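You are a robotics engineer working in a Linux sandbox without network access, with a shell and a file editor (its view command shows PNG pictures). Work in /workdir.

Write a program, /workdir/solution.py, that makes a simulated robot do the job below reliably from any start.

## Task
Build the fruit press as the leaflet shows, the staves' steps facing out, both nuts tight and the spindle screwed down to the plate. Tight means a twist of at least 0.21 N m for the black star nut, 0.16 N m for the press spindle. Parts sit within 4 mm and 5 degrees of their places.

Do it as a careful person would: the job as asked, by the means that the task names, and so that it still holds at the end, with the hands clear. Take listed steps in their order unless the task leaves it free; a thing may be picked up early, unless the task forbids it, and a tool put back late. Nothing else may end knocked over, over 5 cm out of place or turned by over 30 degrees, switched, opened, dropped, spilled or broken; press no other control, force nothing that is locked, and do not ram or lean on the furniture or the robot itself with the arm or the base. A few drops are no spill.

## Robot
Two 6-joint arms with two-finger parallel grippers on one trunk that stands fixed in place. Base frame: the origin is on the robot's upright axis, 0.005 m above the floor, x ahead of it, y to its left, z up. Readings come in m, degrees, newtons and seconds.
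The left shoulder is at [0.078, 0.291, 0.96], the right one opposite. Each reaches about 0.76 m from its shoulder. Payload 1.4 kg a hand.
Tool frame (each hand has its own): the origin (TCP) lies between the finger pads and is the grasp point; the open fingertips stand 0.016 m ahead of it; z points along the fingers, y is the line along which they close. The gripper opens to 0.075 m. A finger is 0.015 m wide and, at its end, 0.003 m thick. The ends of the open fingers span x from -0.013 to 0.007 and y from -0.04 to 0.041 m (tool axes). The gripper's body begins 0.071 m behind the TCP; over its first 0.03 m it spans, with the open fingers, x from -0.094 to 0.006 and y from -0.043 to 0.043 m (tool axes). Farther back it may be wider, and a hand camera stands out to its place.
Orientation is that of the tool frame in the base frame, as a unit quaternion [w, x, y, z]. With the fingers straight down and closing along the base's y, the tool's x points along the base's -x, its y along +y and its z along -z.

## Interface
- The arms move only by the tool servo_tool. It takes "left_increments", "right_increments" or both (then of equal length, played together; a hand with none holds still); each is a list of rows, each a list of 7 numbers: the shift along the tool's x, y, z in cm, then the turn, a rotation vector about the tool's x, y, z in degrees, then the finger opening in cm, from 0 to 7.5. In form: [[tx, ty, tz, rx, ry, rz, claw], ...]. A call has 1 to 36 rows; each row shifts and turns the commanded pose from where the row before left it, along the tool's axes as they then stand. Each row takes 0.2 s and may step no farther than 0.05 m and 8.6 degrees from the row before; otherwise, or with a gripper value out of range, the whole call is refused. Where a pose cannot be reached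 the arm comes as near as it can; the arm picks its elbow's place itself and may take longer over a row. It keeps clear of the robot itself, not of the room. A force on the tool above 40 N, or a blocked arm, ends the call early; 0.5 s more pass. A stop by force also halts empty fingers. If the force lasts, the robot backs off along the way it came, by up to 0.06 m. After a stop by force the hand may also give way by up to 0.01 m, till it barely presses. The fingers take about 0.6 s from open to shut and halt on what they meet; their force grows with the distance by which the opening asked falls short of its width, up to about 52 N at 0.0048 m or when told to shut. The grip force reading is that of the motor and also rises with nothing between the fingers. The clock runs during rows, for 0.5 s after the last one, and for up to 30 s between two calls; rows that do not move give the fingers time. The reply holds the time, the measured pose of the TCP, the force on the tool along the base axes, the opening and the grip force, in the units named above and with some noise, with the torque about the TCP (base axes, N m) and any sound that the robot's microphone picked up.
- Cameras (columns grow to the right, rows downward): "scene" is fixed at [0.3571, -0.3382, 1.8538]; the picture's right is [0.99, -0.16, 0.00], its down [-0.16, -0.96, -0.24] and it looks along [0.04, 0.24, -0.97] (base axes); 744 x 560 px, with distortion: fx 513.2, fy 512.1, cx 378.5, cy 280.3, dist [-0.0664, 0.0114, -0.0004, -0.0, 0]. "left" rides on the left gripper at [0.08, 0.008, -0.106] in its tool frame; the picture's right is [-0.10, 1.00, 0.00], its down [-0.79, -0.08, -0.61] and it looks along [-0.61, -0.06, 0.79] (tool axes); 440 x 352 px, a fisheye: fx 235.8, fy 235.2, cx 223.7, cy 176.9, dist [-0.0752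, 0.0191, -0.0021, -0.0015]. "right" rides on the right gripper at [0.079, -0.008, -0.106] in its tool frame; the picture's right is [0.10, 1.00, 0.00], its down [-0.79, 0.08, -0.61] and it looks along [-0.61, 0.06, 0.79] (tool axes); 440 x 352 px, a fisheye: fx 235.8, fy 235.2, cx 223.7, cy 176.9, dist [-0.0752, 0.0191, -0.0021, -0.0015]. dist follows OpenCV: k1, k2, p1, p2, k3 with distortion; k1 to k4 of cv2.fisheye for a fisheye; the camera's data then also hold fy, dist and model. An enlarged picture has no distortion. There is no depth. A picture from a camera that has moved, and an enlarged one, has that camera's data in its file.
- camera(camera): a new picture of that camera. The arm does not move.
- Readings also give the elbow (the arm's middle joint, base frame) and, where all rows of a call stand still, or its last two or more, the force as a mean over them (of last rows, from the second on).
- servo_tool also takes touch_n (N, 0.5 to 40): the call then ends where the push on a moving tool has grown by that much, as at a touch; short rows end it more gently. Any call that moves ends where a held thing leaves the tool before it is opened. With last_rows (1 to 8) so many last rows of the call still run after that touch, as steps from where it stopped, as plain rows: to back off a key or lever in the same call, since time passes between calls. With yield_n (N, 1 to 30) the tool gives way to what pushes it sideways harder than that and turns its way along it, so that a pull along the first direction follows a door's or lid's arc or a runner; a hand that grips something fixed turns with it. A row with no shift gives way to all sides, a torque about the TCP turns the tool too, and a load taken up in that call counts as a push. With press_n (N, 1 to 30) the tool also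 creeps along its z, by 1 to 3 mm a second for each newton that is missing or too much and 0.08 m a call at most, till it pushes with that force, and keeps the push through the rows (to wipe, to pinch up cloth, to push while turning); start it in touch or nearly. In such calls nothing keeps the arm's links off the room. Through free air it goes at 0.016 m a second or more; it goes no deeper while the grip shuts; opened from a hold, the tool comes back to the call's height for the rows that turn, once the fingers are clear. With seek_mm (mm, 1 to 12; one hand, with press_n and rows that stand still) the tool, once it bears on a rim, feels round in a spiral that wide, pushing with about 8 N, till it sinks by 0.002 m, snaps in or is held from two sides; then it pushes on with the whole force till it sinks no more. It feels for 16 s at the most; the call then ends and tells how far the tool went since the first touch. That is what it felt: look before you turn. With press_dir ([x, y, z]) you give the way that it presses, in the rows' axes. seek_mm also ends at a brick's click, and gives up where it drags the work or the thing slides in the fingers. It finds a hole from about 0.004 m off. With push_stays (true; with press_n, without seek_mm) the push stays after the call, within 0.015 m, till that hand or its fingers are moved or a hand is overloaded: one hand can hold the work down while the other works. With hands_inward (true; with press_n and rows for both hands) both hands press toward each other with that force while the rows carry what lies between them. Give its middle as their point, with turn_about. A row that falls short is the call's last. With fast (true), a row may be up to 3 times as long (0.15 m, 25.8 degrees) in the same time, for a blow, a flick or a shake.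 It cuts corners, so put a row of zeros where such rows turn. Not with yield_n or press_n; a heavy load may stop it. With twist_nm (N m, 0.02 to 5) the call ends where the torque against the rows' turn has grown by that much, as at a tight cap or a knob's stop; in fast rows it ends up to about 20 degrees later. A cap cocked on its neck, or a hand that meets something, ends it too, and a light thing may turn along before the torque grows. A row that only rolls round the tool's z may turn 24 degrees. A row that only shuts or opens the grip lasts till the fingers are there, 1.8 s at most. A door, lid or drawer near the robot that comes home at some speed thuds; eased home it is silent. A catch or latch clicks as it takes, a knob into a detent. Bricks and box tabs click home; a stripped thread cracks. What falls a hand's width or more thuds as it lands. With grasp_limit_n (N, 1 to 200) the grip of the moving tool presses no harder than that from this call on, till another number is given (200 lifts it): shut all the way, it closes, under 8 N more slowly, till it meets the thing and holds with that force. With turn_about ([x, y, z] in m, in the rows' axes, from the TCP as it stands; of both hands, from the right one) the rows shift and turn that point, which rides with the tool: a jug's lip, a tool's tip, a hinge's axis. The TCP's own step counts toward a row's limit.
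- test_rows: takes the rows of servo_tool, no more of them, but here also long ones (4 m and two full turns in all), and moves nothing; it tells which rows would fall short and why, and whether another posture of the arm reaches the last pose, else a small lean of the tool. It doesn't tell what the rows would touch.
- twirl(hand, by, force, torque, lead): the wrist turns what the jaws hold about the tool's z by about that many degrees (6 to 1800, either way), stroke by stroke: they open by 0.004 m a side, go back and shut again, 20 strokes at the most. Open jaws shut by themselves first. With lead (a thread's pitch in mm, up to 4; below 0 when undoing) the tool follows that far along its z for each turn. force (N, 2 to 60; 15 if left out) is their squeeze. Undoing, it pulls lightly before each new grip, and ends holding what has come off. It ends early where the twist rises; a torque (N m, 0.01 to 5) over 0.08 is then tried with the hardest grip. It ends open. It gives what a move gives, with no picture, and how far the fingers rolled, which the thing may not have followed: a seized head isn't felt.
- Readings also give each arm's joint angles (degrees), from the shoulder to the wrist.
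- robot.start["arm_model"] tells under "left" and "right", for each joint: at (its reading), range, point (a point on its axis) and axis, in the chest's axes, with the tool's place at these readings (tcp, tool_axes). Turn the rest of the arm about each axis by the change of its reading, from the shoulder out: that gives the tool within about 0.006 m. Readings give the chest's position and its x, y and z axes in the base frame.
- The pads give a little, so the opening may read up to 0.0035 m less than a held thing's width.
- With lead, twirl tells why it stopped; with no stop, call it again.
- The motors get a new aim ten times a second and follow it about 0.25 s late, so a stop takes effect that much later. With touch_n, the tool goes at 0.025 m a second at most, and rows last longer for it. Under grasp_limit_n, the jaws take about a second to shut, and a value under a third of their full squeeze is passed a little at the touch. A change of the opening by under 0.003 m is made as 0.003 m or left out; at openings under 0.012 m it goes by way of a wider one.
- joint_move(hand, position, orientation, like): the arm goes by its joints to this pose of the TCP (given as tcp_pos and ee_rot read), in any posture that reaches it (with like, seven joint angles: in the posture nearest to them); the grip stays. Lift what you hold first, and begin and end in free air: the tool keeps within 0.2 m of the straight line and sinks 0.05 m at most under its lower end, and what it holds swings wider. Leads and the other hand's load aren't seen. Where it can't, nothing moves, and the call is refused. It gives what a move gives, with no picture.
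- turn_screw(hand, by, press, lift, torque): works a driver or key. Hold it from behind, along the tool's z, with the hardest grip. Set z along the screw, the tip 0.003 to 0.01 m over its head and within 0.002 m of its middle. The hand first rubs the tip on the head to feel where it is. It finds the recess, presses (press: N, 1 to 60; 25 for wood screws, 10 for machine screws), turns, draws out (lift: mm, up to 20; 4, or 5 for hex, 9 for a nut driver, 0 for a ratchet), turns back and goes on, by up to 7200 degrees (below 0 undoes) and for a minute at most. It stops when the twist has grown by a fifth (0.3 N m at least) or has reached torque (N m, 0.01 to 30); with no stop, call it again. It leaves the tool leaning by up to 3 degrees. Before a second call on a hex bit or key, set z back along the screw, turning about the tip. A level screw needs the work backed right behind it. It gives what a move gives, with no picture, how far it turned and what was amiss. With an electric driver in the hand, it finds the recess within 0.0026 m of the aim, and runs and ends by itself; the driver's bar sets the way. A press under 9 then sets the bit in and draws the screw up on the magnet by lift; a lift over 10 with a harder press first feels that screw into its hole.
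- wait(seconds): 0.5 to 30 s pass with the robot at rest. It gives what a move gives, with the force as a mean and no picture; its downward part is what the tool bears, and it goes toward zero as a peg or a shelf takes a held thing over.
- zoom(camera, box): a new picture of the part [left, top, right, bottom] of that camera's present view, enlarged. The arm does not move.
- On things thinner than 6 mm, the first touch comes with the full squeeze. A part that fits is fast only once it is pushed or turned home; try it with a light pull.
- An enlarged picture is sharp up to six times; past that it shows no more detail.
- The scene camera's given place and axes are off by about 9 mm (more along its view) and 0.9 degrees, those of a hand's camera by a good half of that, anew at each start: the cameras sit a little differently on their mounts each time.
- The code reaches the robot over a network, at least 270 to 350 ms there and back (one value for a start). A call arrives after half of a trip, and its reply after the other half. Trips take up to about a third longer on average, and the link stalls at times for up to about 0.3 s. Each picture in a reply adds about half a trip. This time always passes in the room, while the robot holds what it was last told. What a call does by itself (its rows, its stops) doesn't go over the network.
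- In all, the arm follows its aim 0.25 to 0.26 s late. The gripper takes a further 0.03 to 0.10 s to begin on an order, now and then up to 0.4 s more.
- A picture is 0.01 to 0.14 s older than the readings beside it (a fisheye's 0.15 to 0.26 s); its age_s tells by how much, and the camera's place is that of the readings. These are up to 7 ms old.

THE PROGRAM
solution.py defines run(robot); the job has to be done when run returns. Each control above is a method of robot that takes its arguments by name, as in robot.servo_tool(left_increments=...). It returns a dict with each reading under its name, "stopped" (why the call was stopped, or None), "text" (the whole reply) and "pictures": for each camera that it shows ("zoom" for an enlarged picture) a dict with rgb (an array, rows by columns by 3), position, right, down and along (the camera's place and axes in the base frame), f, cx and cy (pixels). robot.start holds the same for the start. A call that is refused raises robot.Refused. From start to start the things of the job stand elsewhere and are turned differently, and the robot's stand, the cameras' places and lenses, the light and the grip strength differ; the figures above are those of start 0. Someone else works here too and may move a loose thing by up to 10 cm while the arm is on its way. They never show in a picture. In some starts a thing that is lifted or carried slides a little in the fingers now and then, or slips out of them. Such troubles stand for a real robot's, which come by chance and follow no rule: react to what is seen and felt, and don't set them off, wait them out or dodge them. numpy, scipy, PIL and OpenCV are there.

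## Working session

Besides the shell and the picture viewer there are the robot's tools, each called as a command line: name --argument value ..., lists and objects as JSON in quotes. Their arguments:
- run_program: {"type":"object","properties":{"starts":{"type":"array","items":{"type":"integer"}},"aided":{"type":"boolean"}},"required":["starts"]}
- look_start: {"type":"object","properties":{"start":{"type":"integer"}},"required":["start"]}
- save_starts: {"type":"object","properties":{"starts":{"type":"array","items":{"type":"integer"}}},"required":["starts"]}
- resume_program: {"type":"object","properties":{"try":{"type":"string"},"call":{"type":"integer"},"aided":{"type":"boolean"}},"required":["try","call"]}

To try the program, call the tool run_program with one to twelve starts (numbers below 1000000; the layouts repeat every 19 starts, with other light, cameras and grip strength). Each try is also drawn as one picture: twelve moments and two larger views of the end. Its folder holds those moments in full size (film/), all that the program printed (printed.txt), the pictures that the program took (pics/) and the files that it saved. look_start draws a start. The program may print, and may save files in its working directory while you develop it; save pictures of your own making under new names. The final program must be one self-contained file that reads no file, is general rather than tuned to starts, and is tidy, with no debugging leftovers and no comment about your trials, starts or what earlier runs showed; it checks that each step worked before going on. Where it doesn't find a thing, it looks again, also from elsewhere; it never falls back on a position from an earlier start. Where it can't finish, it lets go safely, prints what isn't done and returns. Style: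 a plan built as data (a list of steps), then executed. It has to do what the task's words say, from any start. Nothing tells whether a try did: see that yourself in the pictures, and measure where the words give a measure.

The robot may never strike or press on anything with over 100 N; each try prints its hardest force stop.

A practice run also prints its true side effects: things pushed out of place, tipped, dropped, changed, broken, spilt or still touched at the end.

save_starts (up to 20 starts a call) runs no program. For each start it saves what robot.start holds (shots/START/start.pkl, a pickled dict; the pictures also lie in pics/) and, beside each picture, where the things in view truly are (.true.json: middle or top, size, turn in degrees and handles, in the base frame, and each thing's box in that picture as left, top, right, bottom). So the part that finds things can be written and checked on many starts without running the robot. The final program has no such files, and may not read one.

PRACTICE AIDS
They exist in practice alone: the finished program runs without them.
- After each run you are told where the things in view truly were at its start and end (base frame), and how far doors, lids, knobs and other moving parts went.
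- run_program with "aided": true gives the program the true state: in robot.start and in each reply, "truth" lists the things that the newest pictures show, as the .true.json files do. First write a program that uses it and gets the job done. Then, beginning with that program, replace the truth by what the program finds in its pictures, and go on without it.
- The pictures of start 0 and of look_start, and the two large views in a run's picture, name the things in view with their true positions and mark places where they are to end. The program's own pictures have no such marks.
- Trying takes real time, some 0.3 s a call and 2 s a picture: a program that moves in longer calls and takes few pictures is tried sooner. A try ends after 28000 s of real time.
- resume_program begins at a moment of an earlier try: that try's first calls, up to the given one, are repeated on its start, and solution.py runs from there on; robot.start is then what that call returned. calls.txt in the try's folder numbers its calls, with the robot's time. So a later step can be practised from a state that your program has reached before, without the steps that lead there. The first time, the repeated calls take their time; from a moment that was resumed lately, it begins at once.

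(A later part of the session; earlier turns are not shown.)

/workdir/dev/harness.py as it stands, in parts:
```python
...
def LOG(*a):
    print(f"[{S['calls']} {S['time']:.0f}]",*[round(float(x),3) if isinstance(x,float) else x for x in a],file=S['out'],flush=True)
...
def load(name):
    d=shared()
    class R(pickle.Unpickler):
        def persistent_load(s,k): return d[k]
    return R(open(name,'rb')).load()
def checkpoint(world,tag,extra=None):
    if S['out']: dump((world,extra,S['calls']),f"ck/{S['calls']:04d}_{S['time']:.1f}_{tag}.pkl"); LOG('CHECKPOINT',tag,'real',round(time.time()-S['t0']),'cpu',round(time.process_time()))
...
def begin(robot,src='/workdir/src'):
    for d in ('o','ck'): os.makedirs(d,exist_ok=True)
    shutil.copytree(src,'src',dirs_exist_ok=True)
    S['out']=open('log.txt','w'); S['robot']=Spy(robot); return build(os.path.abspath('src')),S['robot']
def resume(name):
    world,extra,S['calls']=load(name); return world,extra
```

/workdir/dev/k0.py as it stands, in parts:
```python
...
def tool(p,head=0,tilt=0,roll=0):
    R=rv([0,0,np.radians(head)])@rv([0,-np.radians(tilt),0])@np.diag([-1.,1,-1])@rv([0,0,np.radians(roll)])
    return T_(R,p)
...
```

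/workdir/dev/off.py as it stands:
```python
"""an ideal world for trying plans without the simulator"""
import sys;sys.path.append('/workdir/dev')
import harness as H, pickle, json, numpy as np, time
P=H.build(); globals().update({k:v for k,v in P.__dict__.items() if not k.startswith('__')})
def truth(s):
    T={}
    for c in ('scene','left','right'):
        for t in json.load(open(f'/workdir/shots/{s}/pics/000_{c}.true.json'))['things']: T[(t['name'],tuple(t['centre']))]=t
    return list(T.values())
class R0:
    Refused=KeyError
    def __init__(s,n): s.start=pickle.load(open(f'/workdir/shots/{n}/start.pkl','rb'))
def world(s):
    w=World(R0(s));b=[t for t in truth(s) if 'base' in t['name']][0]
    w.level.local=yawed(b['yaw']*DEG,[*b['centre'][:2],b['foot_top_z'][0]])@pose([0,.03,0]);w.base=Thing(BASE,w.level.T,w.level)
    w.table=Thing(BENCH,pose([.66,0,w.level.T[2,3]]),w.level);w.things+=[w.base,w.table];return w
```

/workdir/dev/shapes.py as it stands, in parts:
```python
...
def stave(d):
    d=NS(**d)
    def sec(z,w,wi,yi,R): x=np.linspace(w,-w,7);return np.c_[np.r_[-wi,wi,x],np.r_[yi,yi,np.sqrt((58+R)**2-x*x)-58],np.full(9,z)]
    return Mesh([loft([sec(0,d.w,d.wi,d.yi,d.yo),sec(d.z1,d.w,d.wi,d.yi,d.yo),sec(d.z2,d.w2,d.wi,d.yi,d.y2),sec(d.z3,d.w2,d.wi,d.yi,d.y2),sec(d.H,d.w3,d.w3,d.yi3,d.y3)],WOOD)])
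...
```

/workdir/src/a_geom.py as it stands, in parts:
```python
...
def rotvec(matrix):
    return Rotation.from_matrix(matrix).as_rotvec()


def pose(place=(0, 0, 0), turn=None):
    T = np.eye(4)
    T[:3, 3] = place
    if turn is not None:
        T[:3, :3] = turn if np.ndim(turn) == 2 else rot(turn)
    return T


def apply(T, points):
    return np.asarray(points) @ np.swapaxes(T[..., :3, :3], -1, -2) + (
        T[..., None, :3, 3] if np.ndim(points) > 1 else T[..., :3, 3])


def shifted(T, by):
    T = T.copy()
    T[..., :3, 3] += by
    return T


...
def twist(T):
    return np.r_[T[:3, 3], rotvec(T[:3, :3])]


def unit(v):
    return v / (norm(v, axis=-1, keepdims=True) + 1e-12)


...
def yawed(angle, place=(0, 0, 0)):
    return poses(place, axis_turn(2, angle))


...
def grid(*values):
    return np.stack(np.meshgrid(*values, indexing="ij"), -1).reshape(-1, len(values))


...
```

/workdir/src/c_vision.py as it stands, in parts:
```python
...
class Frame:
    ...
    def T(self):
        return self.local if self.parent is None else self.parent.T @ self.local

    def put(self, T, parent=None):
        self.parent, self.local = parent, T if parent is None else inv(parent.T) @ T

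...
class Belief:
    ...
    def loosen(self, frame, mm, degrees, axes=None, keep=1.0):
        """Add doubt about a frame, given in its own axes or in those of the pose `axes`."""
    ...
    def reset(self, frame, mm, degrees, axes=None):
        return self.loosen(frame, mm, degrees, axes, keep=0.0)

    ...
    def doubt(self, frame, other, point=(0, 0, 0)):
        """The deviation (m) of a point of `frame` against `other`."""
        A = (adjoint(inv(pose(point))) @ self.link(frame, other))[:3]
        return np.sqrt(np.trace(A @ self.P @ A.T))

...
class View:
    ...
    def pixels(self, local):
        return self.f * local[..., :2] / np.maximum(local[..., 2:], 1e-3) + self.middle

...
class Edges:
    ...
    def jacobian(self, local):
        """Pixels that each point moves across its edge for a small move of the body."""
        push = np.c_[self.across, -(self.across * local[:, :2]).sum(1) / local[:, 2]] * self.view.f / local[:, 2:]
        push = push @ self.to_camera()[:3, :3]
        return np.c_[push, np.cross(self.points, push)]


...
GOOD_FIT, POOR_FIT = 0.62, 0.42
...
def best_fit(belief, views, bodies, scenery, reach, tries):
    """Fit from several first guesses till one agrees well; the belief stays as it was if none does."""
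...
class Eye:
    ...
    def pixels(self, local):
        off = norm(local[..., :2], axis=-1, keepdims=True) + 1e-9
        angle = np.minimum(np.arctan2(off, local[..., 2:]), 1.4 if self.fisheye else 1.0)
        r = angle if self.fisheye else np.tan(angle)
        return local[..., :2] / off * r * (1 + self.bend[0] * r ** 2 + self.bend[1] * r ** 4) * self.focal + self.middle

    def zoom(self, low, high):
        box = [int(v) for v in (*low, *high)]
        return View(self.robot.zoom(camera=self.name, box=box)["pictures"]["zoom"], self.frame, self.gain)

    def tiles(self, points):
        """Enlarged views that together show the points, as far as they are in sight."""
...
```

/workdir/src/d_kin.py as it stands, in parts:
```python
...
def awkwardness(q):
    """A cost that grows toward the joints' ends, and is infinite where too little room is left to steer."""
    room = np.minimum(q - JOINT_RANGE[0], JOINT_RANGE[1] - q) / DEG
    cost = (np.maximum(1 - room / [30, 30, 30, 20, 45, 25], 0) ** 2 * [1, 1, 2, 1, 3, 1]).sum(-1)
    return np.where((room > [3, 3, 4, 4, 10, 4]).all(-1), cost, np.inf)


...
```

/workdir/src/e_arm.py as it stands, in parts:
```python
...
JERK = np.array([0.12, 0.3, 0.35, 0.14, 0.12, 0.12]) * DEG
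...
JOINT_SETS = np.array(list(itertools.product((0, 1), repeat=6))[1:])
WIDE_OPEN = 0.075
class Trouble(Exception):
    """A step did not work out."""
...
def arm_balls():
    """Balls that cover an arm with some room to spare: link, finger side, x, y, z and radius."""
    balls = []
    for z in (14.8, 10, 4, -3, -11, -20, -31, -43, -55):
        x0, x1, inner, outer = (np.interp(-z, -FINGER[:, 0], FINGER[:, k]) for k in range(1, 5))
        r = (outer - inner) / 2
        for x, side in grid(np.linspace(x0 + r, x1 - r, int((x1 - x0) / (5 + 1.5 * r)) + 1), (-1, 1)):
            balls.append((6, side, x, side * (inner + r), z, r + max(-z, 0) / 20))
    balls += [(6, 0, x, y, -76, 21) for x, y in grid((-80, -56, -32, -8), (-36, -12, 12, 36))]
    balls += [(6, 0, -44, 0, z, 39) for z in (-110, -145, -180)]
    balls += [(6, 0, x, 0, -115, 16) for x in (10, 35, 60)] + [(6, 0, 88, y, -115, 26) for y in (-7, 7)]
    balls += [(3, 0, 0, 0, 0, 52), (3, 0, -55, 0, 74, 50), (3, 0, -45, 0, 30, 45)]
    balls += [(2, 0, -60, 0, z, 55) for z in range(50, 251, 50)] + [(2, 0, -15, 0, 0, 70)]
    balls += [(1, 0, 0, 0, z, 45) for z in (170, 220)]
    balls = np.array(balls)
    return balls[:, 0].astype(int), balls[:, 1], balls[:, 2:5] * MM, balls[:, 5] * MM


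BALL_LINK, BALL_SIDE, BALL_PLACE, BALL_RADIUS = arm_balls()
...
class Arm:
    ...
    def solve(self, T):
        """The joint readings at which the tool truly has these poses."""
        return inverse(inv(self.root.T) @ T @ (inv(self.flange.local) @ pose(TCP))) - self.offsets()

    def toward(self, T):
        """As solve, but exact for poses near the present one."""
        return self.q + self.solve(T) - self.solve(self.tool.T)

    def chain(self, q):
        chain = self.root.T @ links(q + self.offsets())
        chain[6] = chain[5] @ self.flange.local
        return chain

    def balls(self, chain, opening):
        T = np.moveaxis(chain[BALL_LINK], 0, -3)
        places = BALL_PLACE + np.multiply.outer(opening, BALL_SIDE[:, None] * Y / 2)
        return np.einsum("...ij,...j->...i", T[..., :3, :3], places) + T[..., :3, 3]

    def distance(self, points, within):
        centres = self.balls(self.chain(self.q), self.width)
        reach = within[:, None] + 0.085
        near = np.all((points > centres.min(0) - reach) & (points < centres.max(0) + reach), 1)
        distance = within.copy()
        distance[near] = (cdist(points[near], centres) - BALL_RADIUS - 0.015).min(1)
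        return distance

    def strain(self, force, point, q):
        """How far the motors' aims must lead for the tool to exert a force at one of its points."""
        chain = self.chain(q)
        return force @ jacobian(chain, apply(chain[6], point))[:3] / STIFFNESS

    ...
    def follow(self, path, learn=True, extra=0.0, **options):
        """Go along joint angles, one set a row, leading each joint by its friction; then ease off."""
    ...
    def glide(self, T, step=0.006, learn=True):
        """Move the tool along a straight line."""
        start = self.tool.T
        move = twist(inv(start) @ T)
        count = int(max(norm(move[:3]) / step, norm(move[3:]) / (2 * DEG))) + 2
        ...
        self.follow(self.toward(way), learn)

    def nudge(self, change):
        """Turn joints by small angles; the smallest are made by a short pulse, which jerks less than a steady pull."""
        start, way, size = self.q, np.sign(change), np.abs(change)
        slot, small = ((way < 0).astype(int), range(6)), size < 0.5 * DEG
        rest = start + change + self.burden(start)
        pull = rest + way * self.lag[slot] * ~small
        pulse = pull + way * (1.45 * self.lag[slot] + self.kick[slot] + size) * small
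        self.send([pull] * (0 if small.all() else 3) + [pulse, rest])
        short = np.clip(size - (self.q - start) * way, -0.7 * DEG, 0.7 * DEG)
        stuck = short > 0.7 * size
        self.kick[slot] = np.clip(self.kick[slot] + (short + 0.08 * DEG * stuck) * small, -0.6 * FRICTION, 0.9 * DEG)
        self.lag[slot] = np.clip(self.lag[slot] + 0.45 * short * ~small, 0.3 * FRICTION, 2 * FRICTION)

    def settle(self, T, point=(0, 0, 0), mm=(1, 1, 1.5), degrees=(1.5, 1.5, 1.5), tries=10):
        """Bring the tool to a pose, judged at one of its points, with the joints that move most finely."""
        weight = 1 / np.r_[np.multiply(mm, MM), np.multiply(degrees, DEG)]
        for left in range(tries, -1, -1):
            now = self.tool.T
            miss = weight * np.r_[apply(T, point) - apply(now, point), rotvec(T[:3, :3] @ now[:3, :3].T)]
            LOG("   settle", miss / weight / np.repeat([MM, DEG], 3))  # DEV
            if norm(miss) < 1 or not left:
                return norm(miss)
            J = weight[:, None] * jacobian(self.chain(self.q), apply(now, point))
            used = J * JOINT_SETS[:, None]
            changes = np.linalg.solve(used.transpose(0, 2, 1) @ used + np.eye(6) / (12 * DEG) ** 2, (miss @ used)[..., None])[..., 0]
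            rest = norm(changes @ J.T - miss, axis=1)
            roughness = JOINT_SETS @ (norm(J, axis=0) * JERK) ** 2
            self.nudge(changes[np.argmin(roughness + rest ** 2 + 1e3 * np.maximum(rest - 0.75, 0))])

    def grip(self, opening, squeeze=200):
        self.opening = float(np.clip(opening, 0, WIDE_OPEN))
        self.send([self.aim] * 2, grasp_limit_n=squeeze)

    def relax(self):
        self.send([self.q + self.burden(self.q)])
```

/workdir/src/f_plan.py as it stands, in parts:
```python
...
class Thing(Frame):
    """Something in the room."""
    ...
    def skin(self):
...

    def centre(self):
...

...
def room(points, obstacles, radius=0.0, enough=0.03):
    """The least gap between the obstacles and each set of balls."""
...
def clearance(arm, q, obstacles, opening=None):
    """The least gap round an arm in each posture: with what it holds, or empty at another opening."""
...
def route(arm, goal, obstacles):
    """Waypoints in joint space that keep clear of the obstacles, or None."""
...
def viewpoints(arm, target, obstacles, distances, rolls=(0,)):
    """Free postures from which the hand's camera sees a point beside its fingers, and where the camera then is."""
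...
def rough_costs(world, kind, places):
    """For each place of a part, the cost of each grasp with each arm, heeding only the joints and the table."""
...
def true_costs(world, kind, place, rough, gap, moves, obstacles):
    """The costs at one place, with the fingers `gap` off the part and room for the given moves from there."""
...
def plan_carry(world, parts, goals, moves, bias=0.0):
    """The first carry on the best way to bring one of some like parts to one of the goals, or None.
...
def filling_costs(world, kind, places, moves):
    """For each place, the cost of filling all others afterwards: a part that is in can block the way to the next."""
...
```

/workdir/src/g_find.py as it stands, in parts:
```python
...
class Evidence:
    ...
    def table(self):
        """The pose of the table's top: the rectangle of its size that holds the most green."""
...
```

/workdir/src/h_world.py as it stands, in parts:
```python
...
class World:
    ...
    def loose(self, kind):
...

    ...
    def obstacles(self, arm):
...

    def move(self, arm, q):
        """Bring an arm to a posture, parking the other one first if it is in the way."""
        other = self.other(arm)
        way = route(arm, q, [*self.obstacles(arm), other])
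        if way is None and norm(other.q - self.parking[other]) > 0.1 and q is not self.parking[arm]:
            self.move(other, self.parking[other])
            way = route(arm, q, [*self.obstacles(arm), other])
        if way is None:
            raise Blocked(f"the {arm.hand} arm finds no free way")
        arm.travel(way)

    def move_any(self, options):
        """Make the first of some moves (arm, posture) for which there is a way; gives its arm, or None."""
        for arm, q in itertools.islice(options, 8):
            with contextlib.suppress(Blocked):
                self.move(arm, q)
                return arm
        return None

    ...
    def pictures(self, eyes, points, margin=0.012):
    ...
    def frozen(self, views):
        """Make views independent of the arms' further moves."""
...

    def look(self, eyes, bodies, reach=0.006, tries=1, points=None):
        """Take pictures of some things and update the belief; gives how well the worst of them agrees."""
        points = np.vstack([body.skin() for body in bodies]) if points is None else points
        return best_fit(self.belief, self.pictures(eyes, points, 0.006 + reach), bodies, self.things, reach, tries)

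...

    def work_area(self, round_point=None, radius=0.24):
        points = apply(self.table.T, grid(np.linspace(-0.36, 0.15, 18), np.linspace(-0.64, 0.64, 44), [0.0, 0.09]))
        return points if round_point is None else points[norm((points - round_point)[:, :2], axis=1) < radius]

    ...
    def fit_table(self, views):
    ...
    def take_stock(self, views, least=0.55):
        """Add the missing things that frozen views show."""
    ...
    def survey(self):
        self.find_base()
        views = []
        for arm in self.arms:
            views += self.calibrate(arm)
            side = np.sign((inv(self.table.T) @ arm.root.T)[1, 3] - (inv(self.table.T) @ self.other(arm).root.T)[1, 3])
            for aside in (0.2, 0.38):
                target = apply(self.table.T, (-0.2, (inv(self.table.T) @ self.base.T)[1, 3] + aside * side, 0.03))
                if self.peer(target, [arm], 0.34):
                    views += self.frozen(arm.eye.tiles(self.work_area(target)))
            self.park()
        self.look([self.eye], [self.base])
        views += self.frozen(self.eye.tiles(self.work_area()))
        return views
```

```bash
cd /workdir && python - <<'E'
p='src/h_world.py';s=open(p).read()
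a=s.index("    def look(self, eyes");b=s.index("    def work_area(self")
s=s[:a]+'''    def look(self, eyes, bodies, reach=0.006, tries=1, regions=None):
        """Take pictures of some things and update the belief; gives how well the worst of them agrees."""
        regions = regions or [np.vstack([body.skin() for body in bodies])]
        views = [view for points in regions for view in self.pictures(eyes, points, 0.006 + reach)]
        return best_fit(self.belief, views, bodies, self.things, reach, tries)

    def hidden(self, target, place, blockers):
        """The share of the lines of sight to the surroundings of a point that are cut off."""
        ends = target + 0.015 * np.array([X, Y, -X, -Y, Z, 3 * Z])[:, None]
        lines = ends + np.linspace(0.045, max(norm(place - target) - 0.06, 0.05), 30)[:, None] * unit(place - ends)
        return (room(lines, blockers, enough=0.005) < 0.002).mean()

    def peer(self, target, arms, distance, avoid=()):
        """Bring the camera of the handiest arm to where it looks down on a point, away from earlier viewpoints."""
        options = []
        for arm in arms:
            for q, place in zip(*viewpoints(arm, target, self.obstacles(arm), distance * np.array([1, 1.3, 1.7]), (-40, 0, 40))):
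                way = unit(place - target)
                again = sum(np.exp(-norm(way - unit(old - target)) ** 2 / 0.3) for old in avoid)
                options.append((awkwardness(q) + 4 * norm(place - target) + 0.2 * norm(q - arm.q) + 3 * again - 3 * way[2], arm, q, place))
        options.sort(key=lambda option: option[0])
        return self.move_any((arm, q) for _, arm, q, place in options if self.hidden(target + 0.04 * Z, place, self.things) < 0.5)

    def watch(self, arm, target):
        """Have the other hand's camera see where an arm works from the side; gives the cameras to use."""
        other, own = self.other(arm), unit(arm.eye.frame.T[:3, 3] - target)
        blockers = [*self.obstacles(arm), Shadow(arm, 0)]

        def cost(place):
            return 3 * (unit(place - target) @ own) ** 4 + 4 * norm(place - target)

        q, places = viewpoints(other, target, [*self.things, Shadow(arm, 0.06)], (0.24, 0.3, 0.38, 0.48, 0.6), (-40, 0, 40))
        costs = np.array([cost(place) for place in places]) + 0.5 * awkwardness(q) + 0.05 * norm(q - other.q, axis=1)
        options = sorted((costs[k] + 3 * self.hidden(target, places[k], blockers), k) for k in np.argsort(costs)[:120])
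        here = other.eye.frame.T[:3, 3]
        staying = cost(here) + 3 * self.hidden(target, here, blockers) - 0.5
        if not other.eye.faces(target) or clearance(other, other.q, [Shadow(arm, 0.04)]) < 0.01:
            staying = np.inf
        self.move_any(((other, q[k]) for total, k in options if total < staying), alone=True)
        LOG("  watch", staying, options[:1], norm(other.eye.frame.T[:3, 3] - target), unit(other.eye.frame.T[:3, 3] - target) @ own)  # DEV
        return [arm.eye, other.eye, self.eye]

'''+s[b:]
s=s.replace('''    def move(self, arm, q):
        """Bring an arm to a posture, parking the other one first if it is in the way."""
        other = self.other(arm)
        way = route(arm, q, [*self.obstacles(arm), other])
        if way is None and norm(other.q - self.parking[other]) > 0.1 and q is not self.parking[arm]:
            self.move(other, self.parking[other])
            way = route(arm, q, [*self.obstacles(arm), other])
''','''    def move(self, arm, q, alone=False):
        """Bring an arm to a posture, parking the other one first if it is in the way."""
        other = self.other(arm)
        way = route(arm, q, [*self.obstacles(arm), Shadow(other)])
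        if not alone and norm(other.q - self.parking[other]) > 0.1 and (way is None or clearance(arm, q, [Shadow(other, 0.04)]) < 0.01):
            self.move(other, self.parking[other], alone=True)
            way = route(arm, q, [*self.obstacles(arm), Shadow(other)])
''')
s=s.replace("def move_any(self, options):","def move_any(self, options, alone=False):").replace("""                self.move(arm, q)
                return arm""","""                self.move(arm, q, alone)
                return arm""")
s=s.replace("""        views += self.frozen(self.eye.tiles(self.work_area()))
        return views
""","""        views += self.frozen(self.eye.tiles(self.work_area()))
        CHECKPOINT(self, "survey", views)  # DEV
        self.fit_table(views)
        self.take_stock(views)
""")
open(p,'w').write(s)

p='src/c_vision.py';s=open(p).read()
s=s.replace('''    def zoom(self, low, high):''','''    def faces(self, point):
        """Whether a point is well in a hand camera's picture, and not behind the fingers."""
        u, v = self.pixels(apply(inv(self.frame.T), point)) / self.size
        return 0.2 < u < 0.8 and 0.14 < v < 0.47

    def zoom(self, low, high):''')
open(p,'w').write(s)

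p='src/e_arm.py';s=open(p).read()
a=s.index("    def distance(self, points, within):");b=s.index("    def strain(self")
s=s[:a]+s[b:]
a=s.index("    def settle(self");b=s.index("    def grip(self")
s=s[:a]+'''    def swing(self, point):
        """How a point of the tool moves for each metre that the shoulder alone lifts it."""
        way = jacobian(self.chain(self.q), apply(self.tool.T, point))[:3, 1]
        return way / way[2], np.eye(6)[1] / way[2]

    def miss(self, T, point):
        now = self.tool.T
        return np.r_[apply(T, point) - apply(now, point), rotvec(T[:3, :3] @ now[:3, :3].T)]

    def settle(self, T, weight, point=(0, 0, 0), tries=8):
        """Bring the tool to a pose, judged at one of its points, with the joints that move most finely."""
        for left in range(tries, -1, -1):
            miss = weight @ self.miss(T, point)
            LOG("   settle", self.miss(T, point) / np.repeat([MM, DEG], 3), norm(miss))  # DEV
            if norm(miss) < 1 + 0.06 * (tries - left) or not left:
                return norm(miss)
            J = weight @ jacobian(self.chain(self.q), apply(self.tool.T, point))
            used = J * JOINT_SETS[:, None]
            changes = np.linalg.solve(used.transpose(0, 2, 1) @ used + np.eye(6) / (12 * DEG) ** 2, (miss @ used)[..., None])[..., 0]
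            rest = norm(changes @ J.T - miss, axis=1)
            roughness = JOINT_SETS @ (norm(J, axis=0) * JERK) ** 2
            self.nudge(changes[np.argmin(roughness + rest ** 2 + 1e3 * np.maximum(rest - 0.75, 0))])

'''+s[b:]
s=s.replace('''        stuck = short > 0.7 * size
''','''        LOG("    nudge", change / DEG, (self.q - start) / DEG)  # DEV
        stuck = short > 0.7 * size
''')
s+='''

class Shadow:
    """The room that an arm now takes, as an obstacle."""

    def __init__(self, arm, margin=0.015):
        self.centres, self.radii = arm.balls(arm.chain(arm.q), arm.width), BALL_RADIUS + margin

    def distance(self, points, within):
        reach = within[:, None] + self.radii.max()
        near = np.all((points > self.centres.min(0) - reach) & (points < self.centres.max(0) + reach), 1)
        distance = within.copy()
        distance[near] = (cdist(points[near], self.centres) - self.radii).min(1)
        return distance


def tolerance(mm, degrees, axes=np.eye(3)):
    """Weights under which a shift of `mm` along one of the axes (columns), or a turn of `degrees`, counts as one."""
    weight = np.diag(1 / np.r_[np.ones(3) * mm * MM, np.ones(3) * degrees * DEG])
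    weight[:3, :3] = weight[:3, :3] @ inv(axes)
    return weight
'''
open(p,'w').write(s)
E
cat > src/i_skills.py <<'E'


# ---------------------------------------------------------------- handling the parts

def holding(arm, T):
    """The tool's pose when what it holds has the pose T."""
    return T @ inv(arm.held.local)


def roomiest_opening(world, arm, thing, T, width):
    """How far to open the fingers round a thing so that they stay clear of both it and its neighbours."""
    others = [other for other in world.things if other not in (thing, world.table)]
    q = arm.solve(np.array([T, shifted(T, 0.02 * Z)]))
    gaps = np.minimum(np.array([12, 9, 7, 5, 3]) * MM, (WIDE_OPEN - width) / 2)
    return width + 2 * max(gaps, key=lambda gap: min(gap, clearance(arm, q, others, width + 2 * gap).min() + 0.001) + gap / 5)


def flat_axes(T):
    """Level axes, the second of which is the line along which the fingers close."""
    closing = unit(T[:3, 1] * (1, 1, 0))
    return np.array([np.cross(closing, Z), closing, Z]).T


def take_hold(world, arm, thing, grasp, width, squeeze):
    """Shut the fingers on a thing, which then rides with the tool."""
    arm.grip(0, squeeze)
    LOG("  gripped", thing.kind.name, width / MM, arm.width / MM)  # DEV
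    if not width - 0.0045 < arm.width < width + 0.003 or arm.width < 0.0004:
        arm.grip(width + 0.016)
        raise Trouble(f"the fingers did not close properly on the {thing.kind.name}")
    off = twist(inv(arm.tool.T) @ thing.T @ grasp) * (1, 0, 1, 0, 1, 0)
    thing.parent, thing.local, arm.held = arm.tool, pose(off[:3], off[3:]) @ inv(grasp), thing
    world.belief.reset(thing, (1.5, 0.4, 1.5), (0.7, 3, 0.7), arm.tool.T)


def pick_up(world, carry):
    thing, arm, kind = carry.thing, carry.arm, carry.thing.kind
    grasp, width = kind.grasps[carry.grasp], kind.widths[carry.grasp]
    arm.grip(roomiest_opening(world, arm, thing, thing.T @ grasp, width))
    world.move(arm, arm.solve(shifted(thing.T @ grasp, 0.04 * Z)))
    world.belief.loosen(thing, (2, 2, 0), (0, 0, 5), pose(thing.centre()))
    if world.look([arm.eye, world.eye], [thing], 0.007, 3) < POOR_FIT:
        raise Trouble(f"the {kind.name} is not where it was")
    COMPARE(world, [thing])  # DEV
    axes, gap = flat_axes(thing.T @ grasp), (arm.opening - width) / 2 / MM
    arm.settle(shifted(thing.T @ grasp, 0.03 * Z), tolerance((3, gap / 3, 8), 2, axes))
    arm.glide(shifted(thing.T @ grasp, 0.002 * Z))
    world.look([arm.eye], [thing], 0.004)
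    arm.settle(thing.T @ grasp, tolerance((2, 1.3, 1.6), 2, axes))
    take_hold(world, arm, thing, grasp, width, kind.squeeze)
    arm.glide(shifted(arm.tool.T, 0.04 * Z))
    if world.look([arm.eye, world.eye], [thing], 0.008, 3) < POOR_FIT:
        raise Trouble(f"the {kind.name} does not sit in the fingers")
    COMPARE(world, [thing])  # DEV
    LOG("  in hand", twist(thing.local @ grasp) / np.repeat([MM, DEG], 3))  # DEV


def may_have_slid(world, arm, share=1.0):
    world.belief.loosen(arm.held, share * np.array([1.5, 0.1, 1.5]), share * np.array([0.3, 3, 0.3]), arm.tool.T)


def let_go(world, arm, T, parent):
    """Open the fingers, taking the held thing to be at T from now on, and lift the hand off it."""
    thing = arm.held
    opening = roomiest_opening(world, arm, thing, arm.tool.T, arm.width + 0.001)
    thing.put(T, parent)
    arm.held = None
    arm.relax()
    arm.grip(opening)
    world.belief.reset(thing, (1.5, 1.5, 0.3), (0, 0, 3), pose(thing.centre()))
    arm.glide(shifted(arm.tool.T, 0.04 * Z))


def put_down(world, arm, T):
    world.move(arm, arm.solve(holding(arm, shifted(T, 0.04 * Z))))
    thing = arm.held
    may_have_slid(world, arm)
    if world.look([arm.eye, world.eye], [thing], 0.008, 3) < POOR_FIT:
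        raise Trouble(f"the {thing.kind.name} does not sit in the fingers")
    arm.glide(holding(arm, shifted(T, 0.01 * Z)))
    arm.settle(holding(arm, shifted(T, 0.008 * Z)), tolerance(4, (1, 1, 3)), thing.local[:3, 3])
    arm.glide(shifted(arm.tool.T, (T[2, 3] - thing.T[2, 3] - 0.007) * Z), 0.003, learn=False)
    let_go(world, arm, shifted(T, (thing.T - T)[:3, 3] * (1, 1, 0)), world.level)
    if world.look([arm.eye, world.eye], [thing], 0.006, 2) < POOR_FIT:
        raise Trouble(f"the {thing.kind.name} did not stay where it was put")
    COMPARE(world, [thing])  # DEV


def line_up(world, arm, entry, eyes, mm, degrees):
    """Hold a part just over the pose `entry`, so that a dip of the shoulder alone brings it there."""
    thing = arm.held
    for attempt in range(4):
        foot = thing.local[:3, 3]
        way, lift = arm.swing(foot)
        weight = tolerance((mm, mm, 2.5), degrees, np.array([X, Y, way]).T)
        over = arm.chain(arm.toward(holding(arm, entry)) + 0.005 * lift)[6] @ inv(arm.chain(arm.q)[6]) @ arm.tool.T
        if attempt and norm(weight @ arm.miss(over, foot)) < 1.3:
            break
        arm.settle(over, weight, foot)
        may_have_slid(world, arm, 0.1)
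        look_at_fit(world, arm, eyes, 0.003)


def look_at_fit(world, arm, eyes, reach):
    thing = arm.held
    near = apply(thing.T, thing.kind.skin * (1.2, 1.2, 0.8) - 0.015 * Z)
    if world.look(eyes, [thing, world.base], reach, 3, [np.vstack([near, thing.T[:3, 3] + 0.045 * np.array([X, Y, -X, -Y])])]) < POOR_FIT:
        raise Trouble(f"the {thing.kind.name} is not seen in the fingers")
    LOG("  seen", twist(inv(world.base.T) @ thing.T) / np.repeat([MM, DEG], 3), world.belief.doubt(thing, world.base) / MM)  # DEV
    COMPARE(world, [thing])  # DEV


def insert(world, arm, place, depth, mm, degrees):
    """Lower the held part into its place on the press, which it enters `depth` higher up."""
    thing, base = arm.held, world.base
    world.move(arm, arm.solve(holding(arm, base.T @ shifted(place, (depth + 0.025) * Z))))
    eyes = world.watch(arm, apply(base.T, place[:3, 3] + depth * Z))
    world.belief.loosen(base, (0.3, 0.3, 0), (0, 0, 0.1))
    for attempt in range(8):
        may_have_slid(world, arm)
        look_at_fit(world, arm, eyes, 0.008)
        arm.glide(holding(arm, base.T @ shifted(place, (depth + 0.007) * Z)))
        line_up(world, arm, base.T @ shifted(place, depth * Z), eyes, mm, degrees)
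        arm.follow(arm.q - np.linspace(0.002, 0.014, 7)[:, None] * arm.swing(thing.local[:3, 3])[1], learn=False)
        LOG("  dipped", twist(inv(base.T @ place) @ thing.T) / np.repeat([MM, DEG], 3))  # DEV
        arm.glide(holding(arm, base.T @ shifted(place, -0.006 * Z)), 0.003, learn=False)
        LOG("  pushed", twist(inv(base.T @ place) @ thing.T) / np.repeat([MM, DEG], 3))  # DEV
        may_have_slid(world, arm)
        look_at_fit(world, arm, eyes, 0.006)
        if (inv(base.T @ place) @ thing.T)[2, 3] < 0.003:
            let_go(world, arm, base.T @ place, base)
            world.belief.reset(thing, 0.3, 0.5)
            return
        arm.glide(holding(arm, base.T @ shifted(place, (depth + 0.015) * Z)))
    raise Trouble(f"the {thing.kind.name} does not go into its place")


def fetch(world, kind, places, moves, bias=0.0):
    """Get a part in hand so that it can be brought to one of some places on the press; gives the arm and the place."""
    for _ in range(6):
        carry = plan_carry(world, world.loose(kind), world.base.T @ places, moves, bias)
        if carry is None:
            raise Trouble(f"no hand can bring the {kind.name} to its place")
        pick_up(world, carry)
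        if carry.goal is not None:
            return carry.arm, places[carry.goal]
        put_down(world, carry.arm, carry.to)
    raise Trouble(f"the {kind.name} does not come to hand")
E
cat > src/z_main.py <<'E'


# ---------------------------------------------------------------- the job

POCKETS = yawed(np.arange(8) * 45 * DEG) @ pose(np.array([0, 58.5, 60]) * MM)


def fitted(world, kind):
    return [thing for thing in world.things if thing.kind is kind and thing.parent is world.base]


def fit_stave(world):
    free = np.array([T for T in POCKETS if all(norm((stave.local - T)[:3, 3]) > 0.02 for stave in fitted(world, STAVE))])
    moves = [pose(0.041 * Z)]
    arm, place = fetch(world, STAVE, free, moves, filling_costs(world, STAVE, world.base.T @ free, moves))
    insert(world, arm, place, 0.016, 0.7, (1.5, 1.5, 1.5))
E
cat > solution.py <<'E'
import sys;sys.path.append('/workdir/dev')
import harness as H, traceback
def run(robot):
    P,r=H.begin(robot)
    w,views=H.resume('/workdir/dev/sv/0.pkl'); w.fit_table(views); w.take_stock(views)
    try:
        for k in range(3):
            P.fit_stave(w); H.checkpoint(w,'stave')
    except Exception as e:
        H.LOG(traceback.format_exc()); H.checkpoint(w,'crash'); print('CRASH',repr(e))
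E
cat > dev/t.py <<'E'
from off import *
w,_,_=H.load('/workdir/dev/sv/w0.pkl')
t=time.time()
moves=[pose(.041*Z)]
b=filling_costs(w,STAVE,w.base.T@POCKETS,moves);print(b,time.time()-t)
c=plan_carry(w,w.loose(STAVE),w.base.T@POCKETS,moves,b-b.min());print(c[2:],time.time()-t)
E
cd dev && python t.py
```

```text
[100.14  50.34  56.68  53.02  51.21  50.73 100.34  50.34] 0.15940332412719727
[0 0]   plan stave 0.51 [np.int64(0), np.int64(15)] left 52 lean 60 4
(np.int64(52), array([[-0.63,  0.78,  0.  ,  0.64],
       [-0.78, -0.63,  0.  , -0.07],
       [ 0.  ,  0.  ,  1.  ,  0.79],
       [ 0.  ,  0.  ,  0.  ,  1.  ]]), np.int64(7)) 0.21791434288024902
```

```bash
cd /workdir && wc -l src/*.py && cat solution.py && cat > dev/t.py <<'E'
from off import *
for s in range(19):
    w,_,_=H.load(f'/workdir/dev/sv/w{s}.pkl')
    moves=[pose(.041*Z)]
    places=w.base.T@POCKETS
    R=rough_costs(w,STAVE,places)
    obs=[t for t in w.things if t not in w.loose(STAVE)]
    C=np.array([true_costs(w,STAVE,p,r,.003,moves,obs) for p,r in zip(places,R)])
    print(s,'alone',C.min((1,2)).round(1),'fill',filling_costs(w,STAVE,places,moves).round(0))
E
cd dev && python t.py
```

```text
  199 src/a_geom.py
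  135 src/b_models.py
  414 src/c_vision.py
   79 src/d_kin.py
  252 src/e_arm.py
  220 src/f_plan.py
   95 src/g_find.py
  265 src/h_world.py
  148 src/i_skills.py
   16 src/z_main.py
 1823 total
import sys;sys.path.append('/workdir/dev')
import harness as H, traceback
def run(robot):
    P,r=H.begin(robot)
    w,views=H.resume('/workdir/dev/sv/0.pkl'); w.fit_table(views); w.take_stock(views)
    try:
        for k in range(3):
            P.fit_stave(w); H.checkpoint(w,'stave')
    except Exception as e:
        H.LOG(traceback.format_exc()); H.checkpoint(w,'crash'); print('CRASH',repr(e))
0 alone [0.2 0.2 0.  0.  0.  0.  0.  0.2] fill [100.  50.  57.  53.  51.  51. 100.  50.]
1 alone [0.3 1.2 0.  0.  0.2 0.  0.  inf] fill [102. 102. 102. 104. 104. 103. 102.  53.]
2 alone [0.2 0.2 0.  0.  0.  0.  0.  0.2] fill [100.  50.  57.  52.  51.  51. 100.  50.]
3 alone [0.2 0.2 0.  0.  0.  0.  0.  0.4] fill [50. 50. 51. 51. 51. 51. 51. 50.]
4 alone [0.2 0.2 0.  0.  0.  0.  0.  0.9] fill [52.  5. 52.  5.  6.  5. 52. 50.]
5 alone [inf inf 0.  0.  0.2 0.  0.  inf] fill [102. 102. 152. 202. 154. 202. 152. 102.]
6 alone [0.  0.2 0.  0.  0.  0.  0.  0. ] fill [2. 0. 2. 0. 0. 0. 0. 0.]
7 alone [0.  0.2 0.  0.  0.  0.  0.  0. ] fill [50.  0. 50.  2.  1.  0.  0.  1.]
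8 alone [0.  0.2 0.  0.  0.  0.  0.  0.2] fill [50. 50.  1.  0.  0.  1. 50.  0.]
9 alone [0.2 0.2 0.  0.  0.  0.  0.  0.3] fill [100.  51. 101. 101.  51.  51. 101.  51.]
10 alone [0.2 0.2 0.  0.  0.2 0.  0.  0.6] fill [100.  51. 101.  55.  51.  51. 101.  51.]
11 alone [0.2 0.2 0.  0.  0.2 0.  0.  inf] fill [102. 102. 102. 103. 102. 102. 102.  52.]
12 alone [0.  0.2 0.  0.  0.  0.  0.  0. ] fill [2. 0. 2. 1. 1. 0. 0. 0.]
13 alone [inf inf 0.  0.1 0.2 0.  0.  2.2] fill [102.  54. 105. 155. 108. 155. 152. 102.]
14 alone [0.2 0.2 0.  0.  0.2 0.  0.  inf] fill [101. 101. 102. 103. 102. 102. 102.  52.]
15 alone [0.  0.2 0.  0.  0.  0.  0.  0. ] fill [3. 0. 3. 1. 1. 0. 0. 0.]
16 alone [0.2 0.2 0.  0.  0.1 0.  0.  inf] fill [101. 101. 101. 103. 102. 101. 101.  51.]
17 alone [0.2 0.2 0.  0.  0.  0.  0.  0.3] fill [50.  3. 51.  3.  3.  3.  4. 50.]
18 alone [0.2 0.2 0.  0.  0.1 0.  0.  inf] fill [101. 101. 101. 102. 102. 101. 101.  51.]
```

```bash
cd /workdir && python - <<'E'
p='src/e_arm.py';s=open(p).read()
s=s.replace("grid((-80, -56, -32, -8), (-36, -12, 12, 36))","grid((-80, -56, -32, -9), (-30, -10, 10, 30))").replace("[(6, 0, x, y, -76, 21)","[(6, 0, x, y, -78, 21)")
open(p,'w').write(s)
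E
cat > dev/t.py <<'E'
from off import *
from multiprocessing import Pool
def turns(n,x,y,z,first=0): return yawed(first*DEG+np.arange(n)*2*np.pi/n,np.array([x,y,z])*MM)
JOB=[(CUP,turns(24,0,-132,12.2)[:1],.02),(STAVE,POCKETS,.041),(BLACK_HOOP,turns(2,0,0,76,90),.1),(STEEL_HOOP,turns(2,0,0,133,90),.045),(PLATE,turns(1,0,0,76),.1),(BAR,turns(2,0,0,178),.05),(NUT,turns(24,102,0,194)[:3],.03),(NUT,turns(24,-102,0,194)[:3],.03),(SPINDLE,turns(24,0,0,172)[:3],.05)]
def cost(w,T):
    w.base.put(T,w.level); keep=w.things; w.things=[t for t in keep if not len(t.kind.grasps)]; out=[]
    for kind,places,h in JOB:
        pl=T@places; mv=[pose(h*Z)]
        if kind is STAVE: out.append('%5.1f'%filling_costs(w,kind,pl,mv).min()); w.things+=[Thing(kind,p,w.base) for p in pl]; continue
        C=np.array([true_costs(w,kind,p,r,.003,mv,w.things) for p,r in zip(pl,rough_costs(w,kind,pl))])
        lean=LEANS[np.arange(C.shape[2])%len(LEANS)]/DEG
        ok=C<C.min()+.5
        out.append('%4.1f/%2.0f'%(C.min(),np.abs(lean[ok.any((0,1))]).min(initial=99))); w.things.append(Thing(kind,pl[0],w.base))
    w.things=keep; return ' '.join(out)
def one(s):
    w,_,_=H.load(f'/workdir/dev/sv/w{s}.pkl'); T=w.base.T
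    return '\n'.join(f'{s:2d} {d:.2f} '+cost(w,shifted(T,-d*w.table.T[:3,0])) for d in (0,.045,.09))
print('cup staves black steel plate bar nut nut spindle')
for o in Pool(2).map(one,range(19)): print(o)
E
cd dev && time python t.py
```

```text
cup staves black steel plate bar nut nut spindle
 0 0.00  0.0/ 0  50.3  0.1/42  0.0/24  0.0/48  3.0/48  0.3/36  0.3/42  0.0/48
 0 0.04  0.0/ 0  50.2  0.1/42  0.0/18  0.0/36  0.5/60  0.3/30  0.3/30  0.0/12
 0 0.09  0.0/ 0   0.1  0.1/42  0.0/18  0.0/30  0.0/48  0.3/18  0.3/24  0.0/12
 1 0.00  0.0/12  53.0  0.1/42  0.0/36  0.0/60  3.0/54  0.3/54  0.3/60  0.0/60
 1 0.04  0.0/ 6  50.8  0.1/42  0.0/30  0.0/48  3.0/48  0.3/42  0.3/54  0.0/54
 1 0.09  0.0/ 0  50.3  0.1/42  0.0/18  0.0/42  3.0/42  0.3/36  0.3/48  0.0/42
 2 0.00  0.0/ 0  50.3  0.1/42  0.0/24  0.0/42  3.0/42  0.3/36  0.3/36  0.0/48
 2 0.04  0.0/ 0   1.0  0.1/42  0.0/18  0.0/36  0.4/60  0.3/24  0.3/30  0.0/12
 2 0.09  0.0/ 0   0.1  0.1/42  0.0/18  0.0/30  0.0/42  0.3/18  0.3/24  0.0/12
 3 0.00  0.0/ 0  50.2  0.1/42  0.0/18  0.0/36  3.0/36  0.3/30  0.3/42  0.0/42
 3 0.04  0.0/ 0   2.4  0.1/42  0.0/18  0.0/30  0.6/54  0.3/18  0.3/36  0.0/30
 3 0.09  0.0/ 0   0.1  0.1/42  0.0/18  0.0/18  0.0/18  0.3/12  0.3/24  0.0/24
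 4 0.00  0.0/ 0   3.8  0.1/42  0.0/24  0.0/42  3.0/42  0.3/30  0.3/48  0.0/42
 4 0.04  0.0/ 0   0.9  0.1/42  0.0/18  0.0/36  0.1/54  0.3/24  0.3/42  0.0/36
 4 0.09  0.0/ 0   0.0  0.1/42  0.0/18  0.0/24  0.0/36  0.3/18  0.3/30  0.0/12
 5 0.00  0.0/30 101.9  0.1/48  0.0/48  0.0/66  3.0/66  0.3/66  0.3/60  0.0/72
 5 0.04  0.0/18  52.3  0.1/42  0.0/36  0.0/60  3.0/54  0.3/54  0.3/48  0.0/60
 5 0.09  0.0/ 6  50.8  0.1/42  0.0/30  0.0/48  3.0/48  0.3/48  0.3/42  0.0/54
 6 0.00  0.0/ 0   0.0  0.1/42  0.0/18  0.0/18  0.0/18  0.3/ 6  0.3/24  0.0/24
 6 0.04  0.0/ 0   0.0  0.1/42  0.0/18  0.0/12  0.0/12  0.3/ 0  0.3/18  0.0/18
 6 0.09  0.0/ 0   0.0  0.1/42  0.0/18  0.0/12  0.0/ 6  0.3/ 0  0.3/12  0.0/12
 7 0.00  0.0/ 0   0.0  0.1/42  0.0/24  0.0/36  0.0/36  0.3/18  0.3/48  0.0/36
 7 0.04  0.0/ 0   0.0  0.1/42  0.0/18  0.0/30  0.0/30  0.3/ 6  0.3/42  0.0/36
 7 0.09  0.0/ 0   0.0  0.1/42  0.0/18  0.0/24  0.0/24  0.3/ 0  0.3/42  0.0/30
 8 0.00  0.0/ 0   0.1  0.1/42  0.0/18  0.0/36  1.2/60  0.3/42  0.2/24  0.0/ 6
 8 0.04  0.0/ 0   0.0  0.1/42  0.0/18  0.0/30  0.0/54  0.3/36  0.2/24  0.0/ 0
 8 0.09  0.0/ 0   0.0  0.1/42  0.0/18  0.0/30  0.0/42  0.3/30  0.2/24  0.0/ 0
 9 0.00  0.0/ 0  50.6  0.1/42  0.0/24  0.0/42  3.0/42  0.3/36  0.3/48  0.0/48
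 9 0.04  0.0/ 0   1.7  0.1/42  0.0/18  0.0/36  0.7/60  0.3/24  0.3/36  0.0/42
 9 0.09  0.0/ 0   0.3  0.1/42  0.0/18  0.0/30  0.0/42  0.3/18  0.3/30  0.0/12
10 0.00  0.0/ 0  50.4  0.1/42  0.0/24  0.0/42  3.0/42  0.3/42  0.3/48  0.0/48
10 0.04  0.0/ 0  50.2  0.1/42  0.0/18  0.0/36  3.0/36  0.3/30  0.3/42  0.0/42
10 0.09  0.0/ 0   2.2  0.1/42  0.0/18  0.0/30  1.0/60  0.3/18  0.3/30  0.0/12
11 0.00  0.0/ 6  51.8  0.1/42  0.0/24  0.0/48  3.0/48  0.3/42  0.3/54  0.0/48
11 0.04  0.0/ 0  50.4  0.1/42  0.0/18  0.0/42  3.0/36  0.3/30  0.3/48  0.0/42
11 0.09  0.0/ 0   1.9  0.1/42  0.0/18  0.0/30  0.4/54  0.3/24  0.3/36  0.0/36
12 0.00  0.0/ 0   0.0  0.1/42  0.0/18  0.0/30  0.0/30  0.3/12  0.3/42  0.0/30
12 0.04  0.0/ 0   0.0  0.1/42  0.0/18  0.0/24  0.0/24  0.3/ 6  0.3/36  0.0/30
12 0.09  0.0/ 0   0.0  0.1/42  0.0/18  0.0/18  0.0/18  0.3/ 0  0.3/36  0.0/24
13 0.00  0.1/30  54.8  0.1/54  0.1/54  0.0/66  3.0/66  0.3/78  0.3/54  0.0/72
13 0.04  0.0/18  51.8  0.1/42  0.0/48  0.0/60  3.0/54  0.3/66  0.3/42  0.0/60
13 0.09  0.0/ 0  50.6  0.1/42  0.0/36  0.0/48  1.7/60  0.3/60  0.3/36  0.0/54
14 0.00  0.0/12  51.3  0.1/42  0.0/30  0.0/54  3.0/54  0.3/42  0.3/54  0.0/54
14 0.04  0.0/ 0  50.4  0.1/42  0.0/24  0.0/42  3.0/42  0.3/36  0.3/42  0.0/48
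14 0.09  0.0/ 0   2.9  0.1/42  0.0/18  0.0/36  1.5/60  0.3/24  0.3/36  0.0/42
15 0.00  0.0/ 0   0.0  0.1/42  0.0/24  0.0/30  0.0/30  0.3/12  0.3/48  0.0/36
15 0.04  0.0/ 0   0.0  0.1/42  0.0/18  0.0/30  0.0/24  0.2/12  0.3/42  0.0/30
15 0.09  0.0/ 0   0.0  0.1/42  0.0/18  0.0/24  0.0/24  0.3/ 6  0.3/36  0.0/30
16 0.00  0.0/ 6  51.2  0.1/42  0.0/30  0.0/48  3.0/48  0.3/36  0.3/54  0.0/48
16 0.04  0.0/ 0   2.7  0.1/42  0.0/18  0.0/42  1.7/60  0.3/30  0.3/48  0.0/42
16 0.09  0.0/ 0   0.6  0.1/42  0.0/18  0.0/30  0.0/48  0.3/18  0.3/42  0.0/36
17 0.00  0.0/ 0   2.1  0.1/42  0.0/18  0.0/42  1.2/60  0.3/30  0.3/48  0.0/42
17 0.04  0.0/ 0   0.4  0.1/42  0.0/18  0.0/30  0.0/48  0.3/18  0.3/42  0.0/36
17 0.09  0.0/ 0   0.0  0.1/42  0.0/18  0.0/24  0.0/24  0.3/12  0.3/30  0.0/30
18 0.00  0.0/ 0  51.1  0.1/42  0.0/24  0.0/48  3.0/42  0.3/36  0.3/54  0.0/48
18 0.04  0.0/ 0   3.3  0.1/42  0.0/18  0.0/36  2.1/60  0.3/30  0.3/48  0.0/42
18 0.09  0.0/ 0   0.6  0.1/42  0.0/18  0.0/30  0.0/48  0.3/18  0.3/36  0.0/36
real	0m24.612s
user	0m46.439s
sys	0m0.429s
```

```bash
cd /workdir && cp dev/t.py dev/jobcost.py && cat > dev/t.py <<'E'
from off import *
for s in (0,1):
    w,_,_=H.load(f'/workdir/dev/sv/w{s}.pkl')
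    moves=[pose(.041*Z)]
    places=w.base.T@POCKETS
    R=rough_costs(w,STAVE,places)
    obs=[t for t in w.things if t not in w.loose(STAVE)]
    for k,(p,r) in enumerate(zip(places,R)):
        C=true_costs(w,STAVE,p,r,.003,moves,obs); out=[]
        for a,arm in enumerate(w.arms):
            for g0 in range(0,len(STAVE.grasps),len(LEANS)):
                gs=[g for g in range(g0,g0+len(LEANS)) if np.isfinite(r[a,g])]
                if not gs: continue
                t=f'{arm.hand[0]}{g0//len(LEANS)}:'
                for g in gs:
                    balls=arm.balls(arm.chain(arm.solve(p@STAVE.grasps[g])),STAVE.widths[g]+.006)
                    t+=' %d'%round(LEANS[g%len(LEANS)]/DEG)+('('+''.join(str(j) for j,o in enumerate(places) if j!=k and room(balls,[Thing(STAVE,o,None)],BALL_RADIUS)<0)+')' if np.isfinite(C[a,g]) else 'x')
                if g0<4*len(LEANS): out.append(t)
        print(s,k,' | '.join(out))
E
cd dev && python t.py
```

```text
0 0 l0: 84x | l2: 60x 66(147) 72(147) 78x 84x | r2: 48(17) 54(17) 60(17) 66(147) 72(147) 78x 84x
0 1 l0: 48x 54x 60x 66x 72x 78x 84x | r2: 48(02) 54(02) 60(02) 66(025) 72(025) 78x 84x
0 2 l0: 42() 48() 54() 60(3) 66(3) 72(3) 78(3) 84(3) | l3: 54x 60x 66x 72x 78() 84() | r0: 42() 48() 54() 60(3) 66(3) 72(3) 78(3) 84(3) | r2: 78x 84x
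0 3 l3: 30x 36() 42() 48() 54() 60() 66() 72() 78() 84() | r0: 30x 36() 42() 48() 54() 60(4) 66(4) 72(4) 78(4) 84(4) | r3: 78x
0 4 l1: 42x 48() 54() 60(3) 66(3) 72(3) 78(3) 84(3) | l3: 42() 48() 54() 60() 66() 72() 78() 84() | r0: 42x 48() 54() 60(5) 66(5) 72(5) 78(5) | r1: -24x | r3: 24x 30() 36() 42() 48() 54() 60() 66() 72() 78() 84()
0 5 l1: 42() 48() 54() 60(4) 66(4) 72(4) 78(4) 84(4) | r0: -24(4) -18x | r1: 36x 42() 48() 54() 60(4) 66(4) 72(4) 78(4) 84(4) | r3: 24x 30() 36() 42() 48() 54() 60() 66() 72() 78() 84()
0 6 l1: 66(5) 72(5) 78(5) 84(5) | l2: 72x 78x 84x | r1: 30x 36() 42() 48() 54() 60(5) 66(5) 72(5) 78(5) 84(5)
0 7 l2: 54x 60(06) 66(036) 72(036) 78x 84x | r1: 42x 48x 54x 60x 66x 72x 78x 84x | r2: 72(036) 78x 84x
1 0 r2: 60x 66(147) 72(147) 78x 84x
1 1 l0: 78x 84x | r2: 66(025) 72(025) 78x 84x
1 2 l0: 72(3) 78(3) 84(3) | r0: 54() 60(3) 66(3) 72(3) 78(3) 84(3)
1 3 l3: 54x 60() 66() 72() 78() 84() | r0: 42x 48() 54() 60(4) 66(4) 72(4) 78(4) 84(4) | r3: 72x 78() 84()
1 4 l1: 84(3) | l3: 72x 78() 84() | r3: 36() 42() 48() 54() 60() 66() 72() 78() 84()
1 5 l1: 72(4) 78(4) 84(4) | r1: 54x 60(4) 66(4) 72(4) 78(4) 84(4) | r3: 42x 48() 54() 60() 66() 72() 78() 84()
1 6 r1: 42x 48() 54() 60(5) 66(5) 72(5) 78(5) 84(5)
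1 7 r1: 66x 72x 78x 84x | r2: 84x
```

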